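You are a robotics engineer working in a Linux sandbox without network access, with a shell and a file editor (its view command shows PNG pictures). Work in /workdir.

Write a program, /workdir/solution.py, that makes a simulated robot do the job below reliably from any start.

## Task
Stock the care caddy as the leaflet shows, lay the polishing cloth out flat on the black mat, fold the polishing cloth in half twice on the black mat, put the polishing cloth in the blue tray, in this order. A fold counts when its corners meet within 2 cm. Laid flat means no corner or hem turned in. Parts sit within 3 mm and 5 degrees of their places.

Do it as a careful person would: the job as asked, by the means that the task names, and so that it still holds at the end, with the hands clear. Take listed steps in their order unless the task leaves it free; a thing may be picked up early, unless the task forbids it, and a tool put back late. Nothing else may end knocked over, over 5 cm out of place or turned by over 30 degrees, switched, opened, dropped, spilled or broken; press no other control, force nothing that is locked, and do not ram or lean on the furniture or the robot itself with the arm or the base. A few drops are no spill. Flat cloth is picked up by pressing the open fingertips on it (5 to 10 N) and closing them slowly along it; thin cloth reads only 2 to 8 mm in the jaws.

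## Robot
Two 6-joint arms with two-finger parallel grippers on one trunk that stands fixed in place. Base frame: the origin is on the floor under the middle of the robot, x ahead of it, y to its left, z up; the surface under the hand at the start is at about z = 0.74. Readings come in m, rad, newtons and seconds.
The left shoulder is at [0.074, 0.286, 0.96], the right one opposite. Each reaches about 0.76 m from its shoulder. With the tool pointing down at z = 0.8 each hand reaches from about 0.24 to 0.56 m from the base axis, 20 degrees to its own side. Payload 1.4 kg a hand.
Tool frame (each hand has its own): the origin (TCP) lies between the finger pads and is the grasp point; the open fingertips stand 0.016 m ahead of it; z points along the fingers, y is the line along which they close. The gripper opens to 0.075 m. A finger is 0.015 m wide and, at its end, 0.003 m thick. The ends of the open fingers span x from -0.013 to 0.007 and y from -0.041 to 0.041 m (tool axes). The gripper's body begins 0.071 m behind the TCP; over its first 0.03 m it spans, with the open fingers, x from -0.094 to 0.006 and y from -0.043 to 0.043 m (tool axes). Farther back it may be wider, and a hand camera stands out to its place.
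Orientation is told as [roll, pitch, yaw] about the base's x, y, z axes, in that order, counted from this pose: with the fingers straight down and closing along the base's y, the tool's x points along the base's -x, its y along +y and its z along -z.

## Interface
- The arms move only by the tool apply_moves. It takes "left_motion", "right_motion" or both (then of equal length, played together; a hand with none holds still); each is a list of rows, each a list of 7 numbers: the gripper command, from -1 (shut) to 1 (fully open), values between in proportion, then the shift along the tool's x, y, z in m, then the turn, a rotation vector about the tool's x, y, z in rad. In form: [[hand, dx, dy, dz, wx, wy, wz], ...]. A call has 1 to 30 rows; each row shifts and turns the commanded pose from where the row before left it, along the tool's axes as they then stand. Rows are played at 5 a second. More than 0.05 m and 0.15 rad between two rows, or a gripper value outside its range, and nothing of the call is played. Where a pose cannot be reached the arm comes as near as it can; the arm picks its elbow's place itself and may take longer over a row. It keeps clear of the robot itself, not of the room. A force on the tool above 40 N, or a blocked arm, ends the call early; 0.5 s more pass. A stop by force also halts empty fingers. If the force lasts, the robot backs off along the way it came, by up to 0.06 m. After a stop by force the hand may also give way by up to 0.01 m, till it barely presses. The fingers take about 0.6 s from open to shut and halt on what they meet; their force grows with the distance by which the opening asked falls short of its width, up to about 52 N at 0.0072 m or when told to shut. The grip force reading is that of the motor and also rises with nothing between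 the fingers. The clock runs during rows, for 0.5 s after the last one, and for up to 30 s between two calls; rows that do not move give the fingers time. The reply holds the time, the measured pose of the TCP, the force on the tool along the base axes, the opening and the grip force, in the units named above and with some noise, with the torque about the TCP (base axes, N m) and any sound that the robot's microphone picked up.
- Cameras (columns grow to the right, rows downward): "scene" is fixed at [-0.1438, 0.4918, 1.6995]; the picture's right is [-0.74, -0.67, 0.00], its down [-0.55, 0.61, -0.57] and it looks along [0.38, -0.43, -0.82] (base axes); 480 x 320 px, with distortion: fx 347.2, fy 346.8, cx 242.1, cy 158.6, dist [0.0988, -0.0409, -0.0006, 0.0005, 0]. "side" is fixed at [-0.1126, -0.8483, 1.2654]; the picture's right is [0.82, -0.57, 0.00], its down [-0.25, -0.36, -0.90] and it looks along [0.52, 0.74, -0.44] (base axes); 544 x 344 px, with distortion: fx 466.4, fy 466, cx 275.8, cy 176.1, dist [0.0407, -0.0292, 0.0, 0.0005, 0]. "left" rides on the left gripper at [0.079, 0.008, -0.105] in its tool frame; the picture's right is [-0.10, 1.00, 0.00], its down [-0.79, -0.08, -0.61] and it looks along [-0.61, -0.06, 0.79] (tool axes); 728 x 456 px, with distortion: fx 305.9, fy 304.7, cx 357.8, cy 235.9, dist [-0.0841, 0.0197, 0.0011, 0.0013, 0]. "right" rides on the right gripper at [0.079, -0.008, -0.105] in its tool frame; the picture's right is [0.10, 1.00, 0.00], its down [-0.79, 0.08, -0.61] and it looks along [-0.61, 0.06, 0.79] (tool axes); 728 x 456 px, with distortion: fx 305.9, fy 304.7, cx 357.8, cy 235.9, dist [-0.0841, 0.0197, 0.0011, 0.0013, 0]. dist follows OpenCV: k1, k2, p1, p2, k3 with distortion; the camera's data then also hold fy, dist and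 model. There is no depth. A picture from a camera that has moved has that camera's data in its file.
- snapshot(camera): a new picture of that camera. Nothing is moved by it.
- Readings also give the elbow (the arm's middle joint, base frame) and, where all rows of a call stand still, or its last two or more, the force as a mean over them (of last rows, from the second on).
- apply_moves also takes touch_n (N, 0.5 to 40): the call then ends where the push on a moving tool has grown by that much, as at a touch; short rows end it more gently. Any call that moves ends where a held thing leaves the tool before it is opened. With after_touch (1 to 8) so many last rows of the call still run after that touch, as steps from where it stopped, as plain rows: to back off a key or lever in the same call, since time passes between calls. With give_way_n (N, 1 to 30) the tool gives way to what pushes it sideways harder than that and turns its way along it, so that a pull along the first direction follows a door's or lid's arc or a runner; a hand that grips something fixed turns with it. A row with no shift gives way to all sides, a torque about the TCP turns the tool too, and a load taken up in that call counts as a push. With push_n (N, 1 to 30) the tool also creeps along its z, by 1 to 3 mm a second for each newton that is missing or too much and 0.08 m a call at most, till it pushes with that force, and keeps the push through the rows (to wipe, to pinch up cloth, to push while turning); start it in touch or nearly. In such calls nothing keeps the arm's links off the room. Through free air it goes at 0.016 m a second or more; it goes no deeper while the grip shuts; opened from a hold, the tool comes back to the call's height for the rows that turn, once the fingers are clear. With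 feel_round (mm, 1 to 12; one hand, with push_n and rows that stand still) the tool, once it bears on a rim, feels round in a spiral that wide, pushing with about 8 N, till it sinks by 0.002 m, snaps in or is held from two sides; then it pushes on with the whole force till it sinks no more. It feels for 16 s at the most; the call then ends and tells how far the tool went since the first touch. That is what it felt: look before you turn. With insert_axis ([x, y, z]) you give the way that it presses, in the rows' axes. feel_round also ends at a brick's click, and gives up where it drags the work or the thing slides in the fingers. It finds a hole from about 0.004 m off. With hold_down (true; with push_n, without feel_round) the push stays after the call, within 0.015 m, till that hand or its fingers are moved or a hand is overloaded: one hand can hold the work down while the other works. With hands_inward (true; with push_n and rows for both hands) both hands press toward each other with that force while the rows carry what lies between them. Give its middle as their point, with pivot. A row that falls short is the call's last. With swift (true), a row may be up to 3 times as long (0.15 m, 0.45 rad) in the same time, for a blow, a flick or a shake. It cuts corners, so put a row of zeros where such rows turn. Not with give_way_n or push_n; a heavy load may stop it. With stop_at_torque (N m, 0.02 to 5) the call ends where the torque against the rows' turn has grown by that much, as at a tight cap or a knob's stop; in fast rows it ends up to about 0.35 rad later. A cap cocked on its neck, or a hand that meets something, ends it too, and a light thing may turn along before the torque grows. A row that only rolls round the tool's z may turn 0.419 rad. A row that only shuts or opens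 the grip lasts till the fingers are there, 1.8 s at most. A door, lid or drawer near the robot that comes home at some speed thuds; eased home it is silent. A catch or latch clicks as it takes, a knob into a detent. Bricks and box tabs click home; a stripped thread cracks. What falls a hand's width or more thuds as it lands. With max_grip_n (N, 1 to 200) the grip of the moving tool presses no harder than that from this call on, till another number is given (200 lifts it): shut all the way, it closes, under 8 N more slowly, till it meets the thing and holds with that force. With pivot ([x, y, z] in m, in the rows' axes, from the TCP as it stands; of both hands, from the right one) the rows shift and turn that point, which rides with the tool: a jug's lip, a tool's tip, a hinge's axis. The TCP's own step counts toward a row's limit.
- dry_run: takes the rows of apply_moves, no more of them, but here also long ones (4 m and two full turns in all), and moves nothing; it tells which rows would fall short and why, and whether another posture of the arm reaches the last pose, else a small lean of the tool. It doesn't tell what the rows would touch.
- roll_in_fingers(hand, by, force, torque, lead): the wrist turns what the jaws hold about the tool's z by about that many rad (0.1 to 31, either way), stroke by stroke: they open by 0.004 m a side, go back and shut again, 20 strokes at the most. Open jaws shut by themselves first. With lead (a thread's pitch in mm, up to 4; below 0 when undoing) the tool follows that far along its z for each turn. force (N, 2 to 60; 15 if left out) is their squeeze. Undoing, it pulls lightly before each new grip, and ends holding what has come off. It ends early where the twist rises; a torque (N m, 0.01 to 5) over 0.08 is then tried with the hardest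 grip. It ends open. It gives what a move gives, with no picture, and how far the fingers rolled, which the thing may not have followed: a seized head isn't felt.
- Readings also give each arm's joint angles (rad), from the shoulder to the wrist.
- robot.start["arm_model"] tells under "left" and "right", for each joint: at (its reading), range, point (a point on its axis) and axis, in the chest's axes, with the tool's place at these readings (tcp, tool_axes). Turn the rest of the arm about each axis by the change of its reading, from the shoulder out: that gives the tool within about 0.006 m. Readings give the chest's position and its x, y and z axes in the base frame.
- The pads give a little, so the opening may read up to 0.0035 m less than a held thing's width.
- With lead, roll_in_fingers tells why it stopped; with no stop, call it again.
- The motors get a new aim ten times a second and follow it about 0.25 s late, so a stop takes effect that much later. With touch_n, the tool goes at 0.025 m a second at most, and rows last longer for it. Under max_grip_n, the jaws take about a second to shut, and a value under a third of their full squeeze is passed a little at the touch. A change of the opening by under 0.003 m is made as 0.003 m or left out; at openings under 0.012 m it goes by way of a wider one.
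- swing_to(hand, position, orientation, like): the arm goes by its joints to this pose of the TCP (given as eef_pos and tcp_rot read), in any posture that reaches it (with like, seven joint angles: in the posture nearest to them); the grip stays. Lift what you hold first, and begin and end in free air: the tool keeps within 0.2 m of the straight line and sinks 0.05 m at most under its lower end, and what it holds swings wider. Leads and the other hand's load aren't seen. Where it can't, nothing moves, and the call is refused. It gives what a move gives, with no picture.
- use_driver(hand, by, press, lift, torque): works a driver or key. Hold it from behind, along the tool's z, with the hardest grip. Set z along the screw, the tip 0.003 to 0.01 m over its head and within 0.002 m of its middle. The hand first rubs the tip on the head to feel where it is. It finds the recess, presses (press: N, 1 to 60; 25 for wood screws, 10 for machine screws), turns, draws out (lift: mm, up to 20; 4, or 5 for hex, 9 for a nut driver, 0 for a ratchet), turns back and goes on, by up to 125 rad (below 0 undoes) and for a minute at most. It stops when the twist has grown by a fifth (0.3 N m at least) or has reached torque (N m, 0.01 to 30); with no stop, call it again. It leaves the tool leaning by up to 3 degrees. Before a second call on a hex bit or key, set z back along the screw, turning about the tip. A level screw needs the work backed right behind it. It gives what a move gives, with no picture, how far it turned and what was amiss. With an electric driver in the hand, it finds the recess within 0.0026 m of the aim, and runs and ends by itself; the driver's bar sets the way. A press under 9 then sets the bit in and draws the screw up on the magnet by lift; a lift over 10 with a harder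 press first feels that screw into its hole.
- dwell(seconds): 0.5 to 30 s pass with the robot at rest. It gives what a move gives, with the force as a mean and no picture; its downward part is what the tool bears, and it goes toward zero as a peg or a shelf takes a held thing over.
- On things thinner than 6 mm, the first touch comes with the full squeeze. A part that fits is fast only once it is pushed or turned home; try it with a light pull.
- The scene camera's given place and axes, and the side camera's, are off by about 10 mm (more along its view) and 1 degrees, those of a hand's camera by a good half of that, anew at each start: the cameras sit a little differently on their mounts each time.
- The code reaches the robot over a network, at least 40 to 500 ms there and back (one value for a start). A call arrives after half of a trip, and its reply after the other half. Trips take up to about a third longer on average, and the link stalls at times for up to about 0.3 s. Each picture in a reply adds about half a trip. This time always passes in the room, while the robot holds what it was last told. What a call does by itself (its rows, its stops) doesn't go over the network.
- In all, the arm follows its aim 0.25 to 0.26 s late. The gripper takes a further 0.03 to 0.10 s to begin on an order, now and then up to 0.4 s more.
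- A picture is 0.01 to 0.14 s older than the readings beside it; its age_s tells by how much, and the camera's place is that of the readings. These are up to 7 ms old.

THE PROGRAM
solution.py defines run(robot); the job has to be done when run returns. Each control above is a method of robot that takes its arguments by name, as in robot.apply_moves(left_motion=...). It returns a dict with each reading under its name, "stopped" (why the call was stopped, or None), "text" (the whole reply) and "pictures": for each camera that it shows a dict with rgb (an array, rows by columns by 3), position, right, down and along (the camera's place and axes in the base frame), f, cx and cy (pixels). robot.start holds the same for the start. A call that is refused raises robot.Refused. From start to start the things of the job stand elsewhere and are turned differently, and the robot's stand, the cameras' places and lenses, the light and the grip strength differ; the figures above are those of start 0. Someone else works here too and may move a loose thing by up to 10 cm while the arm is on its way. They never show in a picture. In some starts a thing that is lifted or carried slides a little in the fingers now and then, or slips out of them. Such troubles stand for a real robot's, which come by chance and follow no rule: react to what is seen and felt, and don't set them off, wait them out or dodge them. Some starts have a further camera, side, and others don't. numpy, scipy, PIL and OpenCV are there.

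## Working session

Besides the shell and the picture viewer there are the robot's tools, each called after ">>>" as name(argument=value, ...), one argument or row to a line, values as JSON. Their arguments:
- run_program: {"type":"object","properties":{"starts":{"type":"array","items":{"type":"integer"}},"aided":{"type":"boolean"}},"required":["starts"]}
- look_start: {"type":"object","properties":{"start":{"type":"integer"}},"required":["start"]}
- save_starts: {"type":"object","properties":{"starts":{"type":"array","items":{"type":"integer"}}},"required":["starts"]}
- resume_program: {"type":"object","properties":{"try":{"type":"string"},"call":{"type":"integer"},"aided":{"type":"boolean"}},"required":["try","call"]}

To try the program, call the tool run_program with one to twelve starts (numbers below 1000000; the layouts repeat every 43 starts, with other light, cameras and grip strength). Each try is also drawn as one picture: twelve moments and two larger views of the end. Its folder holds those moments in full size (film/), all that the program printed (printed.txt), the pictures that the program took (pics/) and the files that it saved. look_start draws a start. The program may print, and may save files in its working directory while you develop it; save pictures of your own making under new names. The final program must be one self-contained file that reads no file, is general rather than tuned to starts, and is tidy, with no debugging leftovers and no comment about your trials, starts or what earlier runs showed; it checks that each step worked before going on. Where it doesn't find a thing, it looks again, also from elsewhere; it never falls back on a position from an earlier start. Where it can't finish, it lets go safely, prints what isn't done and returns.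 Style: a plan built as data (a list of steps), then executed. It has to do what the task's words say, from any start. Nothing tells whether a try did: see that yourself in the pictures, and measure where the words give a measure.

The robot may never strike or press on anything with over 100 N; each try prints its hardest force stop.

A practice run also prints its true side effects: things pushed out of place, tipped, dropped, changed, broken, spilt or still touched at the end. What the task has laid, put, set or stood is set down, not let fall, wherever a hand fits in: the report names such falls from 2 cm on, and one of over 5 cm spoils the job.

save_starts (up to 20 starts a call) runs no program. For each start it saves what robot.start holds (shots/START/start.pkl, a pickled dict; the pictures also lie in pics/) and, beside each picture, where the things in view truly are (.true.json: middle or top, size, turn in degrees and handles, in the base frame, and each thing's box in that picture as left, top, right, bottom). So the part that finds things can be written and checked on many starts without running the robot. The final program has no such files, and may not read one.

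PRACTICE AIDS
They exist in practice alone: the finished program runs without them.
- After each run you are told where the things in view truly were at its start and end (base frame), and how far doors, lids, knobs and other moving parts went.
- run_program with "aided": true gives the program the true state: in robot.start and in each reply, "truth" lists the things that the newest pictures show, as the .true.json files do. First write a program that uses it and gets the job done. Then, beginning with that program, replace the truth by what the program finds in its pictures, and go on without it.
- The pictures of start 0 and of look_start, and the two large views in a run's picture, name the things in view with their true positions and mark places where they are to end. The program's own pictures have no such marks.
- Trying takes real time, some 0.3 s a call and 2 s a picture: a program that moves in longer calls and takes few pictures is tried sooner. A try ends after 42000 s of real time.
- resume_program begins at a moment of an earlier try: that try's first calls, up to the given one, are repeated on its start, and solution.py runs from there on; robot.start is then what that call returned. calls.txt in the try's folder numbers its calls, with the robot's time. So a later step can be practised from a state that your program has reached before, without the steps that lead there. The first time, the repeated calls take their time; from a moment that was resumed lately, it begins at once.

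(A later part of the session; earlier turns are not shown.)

View /workdir/view/a.png

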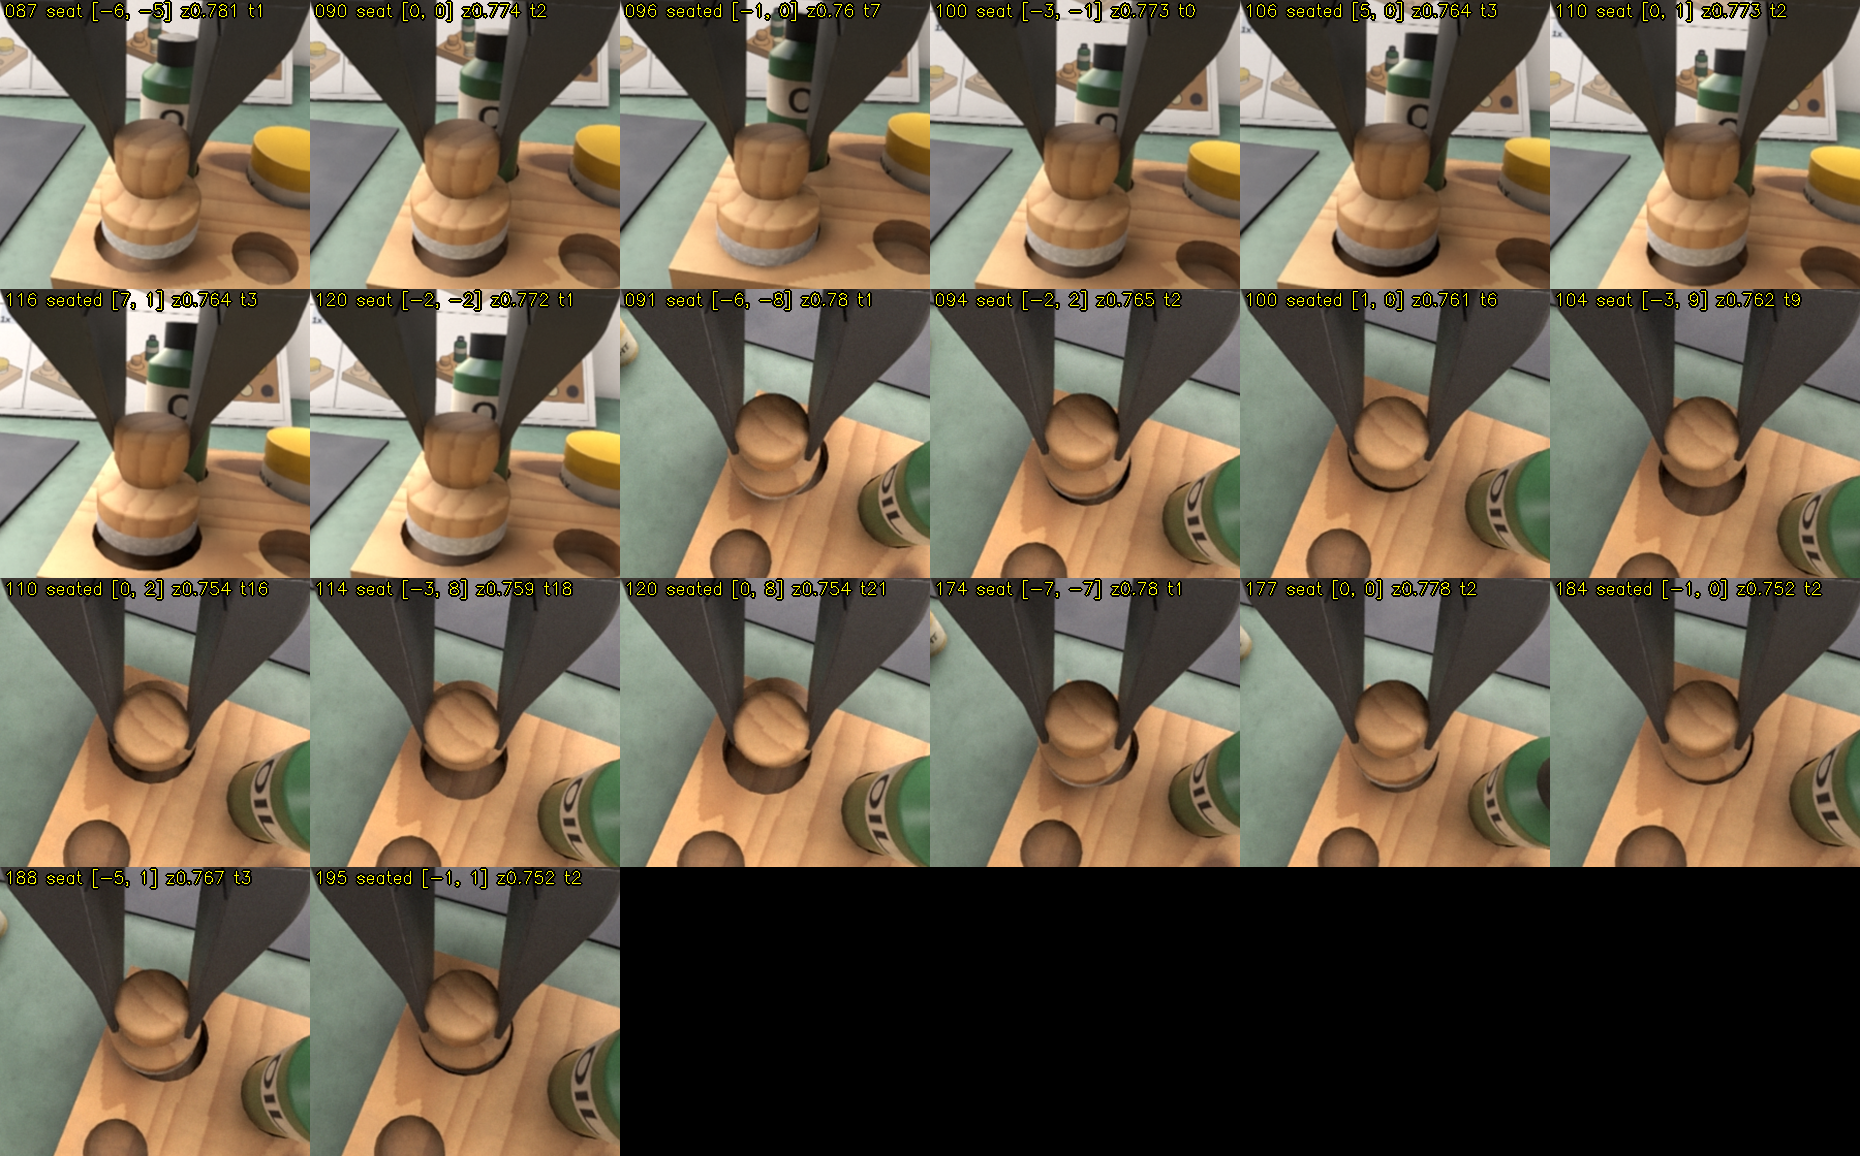

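```bash
cd /workdir; wc -l src/*.py dev/*.py; cat dev/mk.sh; cat src/a_base.py src/b_motion.py
```

```text
   161 src/a_base.py
   190 src/b_motion.py
   202 src/c_view.py
   213 src/d_landmarks.py
   106 src/e_calibration.py
    84 src/e_room.py
   227 src/f_cell.py
    85 src/g_cloth_sight.py
   254 src/h_cloth_hands.py
   109 src/i_part_sight.py
   271 src/j_stocking.py
    40 dev/fake.py
    37 dev/hooks.py
    58 dev/lib.py
    16 dev/reach.py
     8 dev/seq.py
    12 dev/sheet.py
    10 dev/summ.py
    10 dev/summ2.py
    12 dev/sv.py
    13 dev/t.py
    64 dev/t_cal.py
    26 dev/t_cal2.py
     7 dev/t_data.py
    23 dev/t_dry.py
    16 dev/t_fix.py
    31 dev/t_holes.py
    20 dev/t_mount.py
    21 dev/t_part.py
    16 dev/t_plan.py
    29 dev/t_probe.py
    28 dev/t_probe2.py
    12 dev/t_probe3.py
    17 dev/t_probe4.py
    28 dev/t_seat.py
    64 dev/t_shape.py
    16 dev/t_sur.py
    27 dev/x_calib.py
    30 dev/x_cloth1.py
   101 dev/x_cloth2.py
   135 dev/x_cloth3.py
    93 dev/x_cloth4.py
    72 dev/x_cloth5.py
    36 dev/x_common.py
    23 dev/x_dry.py
   109 dev/x_f.py
    42 dev/x_fold1.py
    72 dev/x_fold2.py
    52 dev/x_fold3.py
    26 dev/x_g.py
    29 dev/x_iron.py
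    21 dev/x_lib.py
    58 dev/x_probe.py
    11 dev/x_stock.py
    20 dev/x_t.py
    11 dev/xs.py
  3504 total
#!/bin/bash
cd /workdir; cat src/*.py "$@" > solution.py; python3 -m py_compile solution.py && wc -l solution.py; date
import math
import re

import cv2
import numpy as np
from scipy import ndimage, signal
from scipy.spatial.transform import Rotation

SIDES = ("left", "right")
TABLE_Z = 0.740
MAT_Z = 0.744
OPEN_WIDTH = 0.075
FINGERTIPS = np.array([0.002, 0.0, 0.016])
FINGERS_DOWN = np.diag([-1.0, 1.0, -1.0])
UP = np.array([0.0, 0.0, 1.0])


def other_side(side):
    return SIDES[1 - SIDES.index(side)]


def rot(vector):
    vector = np.array(vector, float)
    return Rotation.from_rotvec(vector.reshape(-1, 3)).as_matrix().reshape(vector.shape + (3,))


def rotvec(matrix):
    return Rotation.from_matrix(matrix).as_rotvec()


def unit(v):
    v = np.asarray(v, float)
    return v / max(np.linalg.norm(v), 1e-12)


def wrap(angle, period=2 * math.pi):
    return (angle + period / 2) % period - period / 2


def heading(vector):
    vector = np.asarray(vector, float)
    return np.arctan2(vector[..., 1], vector[..., 0])


def level(angle):
    return np.stack([np.cos(angle), np.sin(angle), np.zeros_like(angle)], -1)


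def at_height(point, z):
    return np.array([point[0], point[1], z], float)


def apart(a, b):
    """Level distance between two points."""
    return math.hypot(a[0] - b[0], a[1] - b[1])


def frame(axes, origin):
    pose = np.zeros(np.broadcast_shapes(np.shape(axes)[:-2], np.shape(origin)[:-1]) + (4, 4))
    pose[..., :3, :3], pose[..., :3, 3], pose[..., 3, 3] = axes, origin, 1.0
    return pose


def inverse(pose):
    return frame(pose[:3, :3].T, -pose[:3, :3].T @ pose[:3, 3])


def apply(pose, points):
    """Points given in a pose's own axes, in the axes that the pose (or each of several) is given in."""
    points = np.asarray(points, float)
    origin = pose[..., :3, 3] if points.ndim == 1 or pose.ndim == 2 else pose[..., None, :3, 3]
    return points @ np.swapaxes(pose[..., :3, :3], -1, -2) + origin


def nudge(six):
    return frame(rot(six[3:]), six[:3])


def shifted(pose, by):
    return frame(pose[..., :3, :3], pose[..., :3, 3] + by)


def raised(pose, by):
    return shifted(pose, by * UP)


def tool_axes(yaw, lean=0.0):
    """Fingers down, turned by yaw, their tips leaning ahead by lean."""
    return rot(np.multiply.outer(yaw, UP)) @ rot(np.multiply.outer(lean, [0, -1, 0])) @ FINGERS_DOWN


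def tips_of(pose):
    return apply(pose, FINGERTIPS)


def with_tips_at(point, axes):
    return frame(axes, point - axes @ FINGERTIPS)


def blend(a, b, share):
    turn = rot(share * rotvec(a[:3, :3].T @ b[:3, :3]))
    return frame(a[:3, :3] @ turn, a[:3, 3] + share * (b[:3, 3] - a[:3, 3]))


class Kinematics:
    """One arm's joints (yaw, three pitches, yaw, roll), from the robot's own description of it."""

    JOINTS = [0, 1, 3, 4, 5, 6]

    def __init__(self, start, side):
        model = start["arm_model"][side]
        chest = np.array(start["chest position"], float)
        self.range = np.array(model["range"])[self.JOINTS]
        self.range[2, 0] = 0.5
        self.points = np.array(model["point"])[self.JOINTS] + chest
        self.axes = np.array([unit(a) for a in np.array(model["axis"])[self.JOINTS]])
        self.tool = frame(Rotation.from_matrix(np.array(model["tool_axes"]).T).as_matrix(), model["tcp"] + chest)
        self.first = self.tool
        self.tool, self.points, self.axes = self.chain(-np.array(model["at"])[self.JOINTS])
        self.base = self.points[0]
        self.wrist = apply(inverse(self.tool), [self.points[3, 0], self.base[1], self.points[4, 2]])

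    def chain(self, q):
        """Tool pose, and each joint's point and axis, at joint angles q."""
        turns = rot(self.axes * np.asarray(q)[..., None])
        turn, shift, points, axes = np.broadcast_to(np.eye(3), turns[..., 0, :, :].shape), 0.0, [], []
        for i in range(6):
            points.append(turn @ self.points[i] + shift)
            axes.append(turn @ self.axes[i])
            turn = turn @ turns[..., i, :, :]
            shift = points[i] - turn @ self.points[i]
        return frame(turn, shift) @ self.tool, np.stack(points, -2), np.stack(axes, -2)

    def forward(self, q):
        return self.chain(q)[0]

    def solve(self, pose, least_elbow=-math.inf):
        """Joint angles that give this pose (or each of several), whatever their ranges."""
        shoulder, elbow, pitch, turn = (self.points[1:5] - self.base)[:, [0, 2]]
        wrist = apply(pose, self.wrist) - self.base
        yaw, sign = heading(wrist), self.axes[4, 0]
        rest = rot(np.multiply.outer(-yaw, UP)) @ pose[..., :3, :3] @ self.tool[:3, :3].T
        tilt = np.arctan2(sign * rest[..., 0, 1], sign * rest[..., 2, 1])
        roll = np.arctan2(sign * rest[..., 1, 0], -sign * rest[..., 1, 2])
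        upper, fore, link = elbow[1] - shoulder[1], np.linalg.norm(pitch - elbow), turn[1] - pitch[1]
        out = np.hypot(wrist[..., 0], wrist[..., 1]) - shoulder[0] - link * np.sin(tilt)
        up = wrist[..., 2] - shoulder[1] - link * np.cos(tilt)
        fold = np.arccos(np.clip((out ** 2 + up ** 2 - upper ** 2 - fore ** 2) / (2 * upper * fore), -1, 1))
        fold = np.maximum(fold, least_elbow + math.atan2(*(pitch - elbow)))
        first = np.arctan2(out, up) - np.arctan2(fore * np.sin(fold), upper + fore * np.cos(fold))
        second = fold - math.atan2(*(pitch - elbow))
        return np.stack([yaw * self.axes[0, 2], first, second, wrap(tilt - first - second),
                         np.arccos(np.clip(rest[..., 1, 1], -1, 1)), roll], -1)

    def allows(self, q, margin=0.0):
        return np.all((q > self.range[:, 0] + margin) & (q < self.range[:, 1] - margin), axis=-1)

    def nearest(self, pose):
        """The pose itself, or the one at which the joints come to their ends."""
        low, high = self.range.T + [[0.012], [-0.012]]
        return pose if self.allows(self.solve(pose), 0.012) else self.forward(np.clip(self.solve(pose, low[2]), low, high))


class Trouble(Exception):
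    """A step that cannot be finished."""


class Hindered(Trouble):
    """A move that the arms could not make."""


class Hand:
    """What one hand was last told, and what it last read."""

    FRICTION = np.array([0.0035, 0.010, 0.011, 0.007, 0.005, 0.006])

    def __init__(self, start, side):
        self.side = side
        self.sign = 1.0 if side == "left" else -1.0
        self.arm = Kinematics(start, side)
        self.read(start)
        self.goal = self.arm.first.copy()
        self.aim = self.arm.first.copy()
        self.lead = np.zeros(6)
        self.grip = 1.0

    def read(self, reply):
        name = self.side
        self.q = np.array(reply[name + "_joint angles"], float)[Kinematics.JOINTS]
        axes = Rotation.from_euler("xyz", reply[name + "_tcp_rot"]).as_matrix() @ FINGERS_DOWN
        self.pose = frame(axes, reply[name + "_eef_pos"])
        self.width = reply[name + "_gripper_width"]
        self.force = np.array(reply.get(name + "_mean force", reply[name + "_ft_force"]), float)

    def allow_for(self, error):
        """Takes it that the hand stands this far off its goal, so that the next move makes up for it."""
        self.goal, self.aim = shifted(self.goal, error), shifted(self.aim, error)

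    def commands(self, path):
        """For each (pose, grip): the pose to command, led by as much as the joints trail, and that lead."""
        q, lead, result = self.arm.solve(self.goal), self.lead, []
        for pose, _ in path:
            new = self.arm.solve(pose)
            lead = np.clip(lead + 12 * (new - q), -self.FRICTION, self.FRICTION)
            q = new
            result.append((self.arm.forward(q + lead) @ inverse(self.arm.forward(q)) @ pose, lead))
        return result


def grip_for(width):
    return float(np.clip(2 * width / OPEN_WIDTH - 1, -1, 1))


def gap(a, b):
    """Distance and angle between two poses."""
    return np.linalg.norm(a[:3, 3] - b[:3, 3]), np.linalg.norm(rotvec(a[:3, :3].T @ b[:3, :3]))


class Rig:
    """Turns poses in the robot's readings into rows, and keeps track of the commanded poses."""

    def __init__(self, robot):
        self.robot = robot
        self.hands = {side: Hand(robot.start, side) for side in SIDES}
        self.reply = robot.start
        self.rows_played = 0

    def take(self, reply):
        self.reply = reply
        for hand in self.hands.values():
            hand.read(reply)
        return reply

    def play(self, paths, **options):
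        """Plays lists of (pose, grip), one row each. Returns why it stopped early, or None."""
        count = max(len(path) for path in paths.values())
        for first in range(0, count, 30):
            motions, parts = {}, {}
            for side, path in paths.items():
                hand = self.hands[side]
                part = [(hand.arm.nearest(pose), grip) for pose, grip in (path + path[-1:] * count)[first:min(first + 30, count)]]
                parts[side] = [(*row, *command) for row, command in zip(part, hand.commands(part))]
                rows, last = [], hand.aim
                for _, grip, aim, _ in parts[side]:
                    step = inverse(last) @ aim
                    six = np.r_[step[:3, 3], rotvec(step[:3, :3])]
                    six /= max(1.0, np.linalg.norm(six[:3]) / 0.049, np.linalg.norm(six[3:]) / 0.148)
                    rows.append([float(v) for v in (grip, *six)])
                    last = last @ nudge(six)
                parts[side][-1] = (*parts[side][-1][:2], last, parts[side][-1][3])
                motions[side + "_motion"] = rows
            reply = self.take(self.robot.apply_moves(**motions, **options))
            astray = [self.follow(self.hands[side], part, reply["stopped"], options) for side, part in parts.items()]
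            if reply["stopped"] or any(astray):
                row = re.search(r"row (\d+)", reply["stopped"] or "")
                self.rows_played = first + (int(row[1]) - 1 if row else 0)
                return reply["stopped"] or "a hand fell short of its path"
        return None

    def follow(self, hand, part, stopped, options):
        """Works out where a call left the commanded pose; true if the hand did not keep to its path."""
        before = (hand.goal, hand.grip, hand.aim, hand.lead)
        hand.goal, hand.grip, hand.aim, hand.lead = part[-1]
        distance, angle = gap(hand.goal, hand.pose)
        short = any(key.startswith(hand.side) and "out of reach" in key for key in self.reply)
        astray = short or angle > 0.1 or (distance > 0.03 and "push_n" not in options)
        if stopped or astray:
            stops = [(blend(a[0], b[0], s), b[1], blend(a[2], b[2], s), b[3])
                     for a, b in zip([before] + part, part) for s in np.linspace(0, 1, 11)]
            hand.goal, hand.grip, hand.aim, hand.lead = min(stops, key=lambda s: np.dot(gap(s[0], hand.pose), (1, 0.1)))
            distance, angle = gap(hand.goal, hand.pose)
            if short or distance > 0.02 or angle > 0.06:
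                hand.goal, hand.aim = hand.pose.copy(), hand.pose.copy()
        if "push_n" in options:
            off = hand.pose[:3, 3] - hand.goal[:3, 3]
            along = hand.goal[:3, 2]
            off = off if "feel_round" in options else along * (along @ off)
            hand.goal, hand.aim = shifted(hand.goal, off), shifted(hand.aim, off + 0.002 * along)
        return astray and not stopped

    def route(self, goals, grips=None, speed=0.2, by_joints=False):
        """Rows that take the hands together through their lists of poses, and the leg that each row is on."""
        paths, legs = {side: [] for side in goals}, []
        last = {side: self.hands[side].goal for side in goals}
        for leg in range(max(len(goal) for goal in goals.values())):
            ends = {side: goal[min(leg, len(goal) - 1)] for side, goal in goals.items()}
            curves = {side: self.curve(self.hands[side], last[side], end, by_joints) for side, end in ends.items()}
            rows = 1
            for curve in curves.values():
                poses = [curve(s) for s in np.linspace(0, 1, 7)]
                distance, angle = 6 * np.max([gap(a, b) for a, b in zip(poses, poses[1:])], axis=0)
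                rows = max(rows, math.ceil(distance / min(0.035, speed / 5) - 1e-6), math.ceil(angle / 0.11))
            for side, curve in curves.items():
                grip = (grips or {}).get(side, self.hands[side].grip)
                paths[side] += [(curve((i + 1) / rows), grip) for i in range(rows)]
            legs += [leg] * rows
            last = ends
        return paths, legs

    @staticmethod
    def curve(hand, a, b, by_joints):
        """The way from pose a to b: straight where the arm can do that, else by its joints."""
        qa, qb = hand.arm.solve(a), hand.arm.solve(b)
        if by_joints or not hand.arm.allows(hand.arm.solve(blend(a, b, 0.5))):
            return lambda s: hand.arm.forward(qa + s * (qb - qa))
        return lambda s: blend(a, b, s)

    def go(self, goals, grips=None, speed=0.2, rest=0, by_joints=False, persist=False, **options):
        """Moves through the poses; with persist, on to the end even if something slips from a hand."""
        goals = {side: goal if isinstance(goal, list) else [goal] for side, goal in goals.items()}
        paths, legs = self.route(goals, grips, speed, by_joints)
        stopped = self.play({side: path + path[-1:] * rest for side, path in paths.items()}, **options)
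        if persist and stopped and "left the tool" in stopped:
            leg = legs[min(self.rows_played, len(legs) - 1)]
            return self.go({side: goal[min(leg, len(goal) - 1):] for side, goal in goals.items()},
                           grips, speed, rest, by_joints, persist, **options)
        if not stopped and not options:
            for side in goals:
                hand = self.hands[side]
                if hand.pose[2, 3] > MAT_Z + 0.1:
                    hand.aim = shifted(hand.aim, 0.3 * (hand.pose[:3, 3] - hand.goal[:3, 3]))
        return stopped

    def trim(self, sides, within=0.0015, tries=3):
        """Works the hands onto their goals against the joints' friction."""
        for _ in range(tries):
            paths = {}
            for side in sides:
                hand = self.hands[side]
                if np.linalg.norm(hand.goal[:3, 3] - hand.pose[:3, 3]) > within:
                    paths[side] = [(hand.goal, hand.grip)]
                    hand.allow_for(hand.pose[:3, 3] - hand.goal[:3, 3])
            if not paths or self.play(paths):
                return

    def foresee(self, paths):
        """Whether the robot finds every (pose, grip) of these lists in reach, once it has got to the first."""
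        motions, count = {}, max(len(path) for path in paths.values())
        for side, path in paths.items():
            path = (path + path[-1:] * count)[:count]
            steps = [inverse(a) @ b for a, (b, _) in zip([self.hands[side].aim] + [pose for pose, _ in path], path)]
            motions[side + "_motion"] = [[float(v) for v in (grip, *step[:3, 3], *rotvec(step[:3, :3]))]
                                         for step, (_, grip) in zip(steps, path)]
        try:
            text = self.robot.dry_run(**motions)["text"]
        except self.robot.Refused:
            return False
        return all(rows.strip() == "1" for rows in re.findall(r"fall short: row ([\d, ]+)", text))

    def picture(self, camera):
        return self.robot.snapshot(camera=camera)["pictures"][camera]
```

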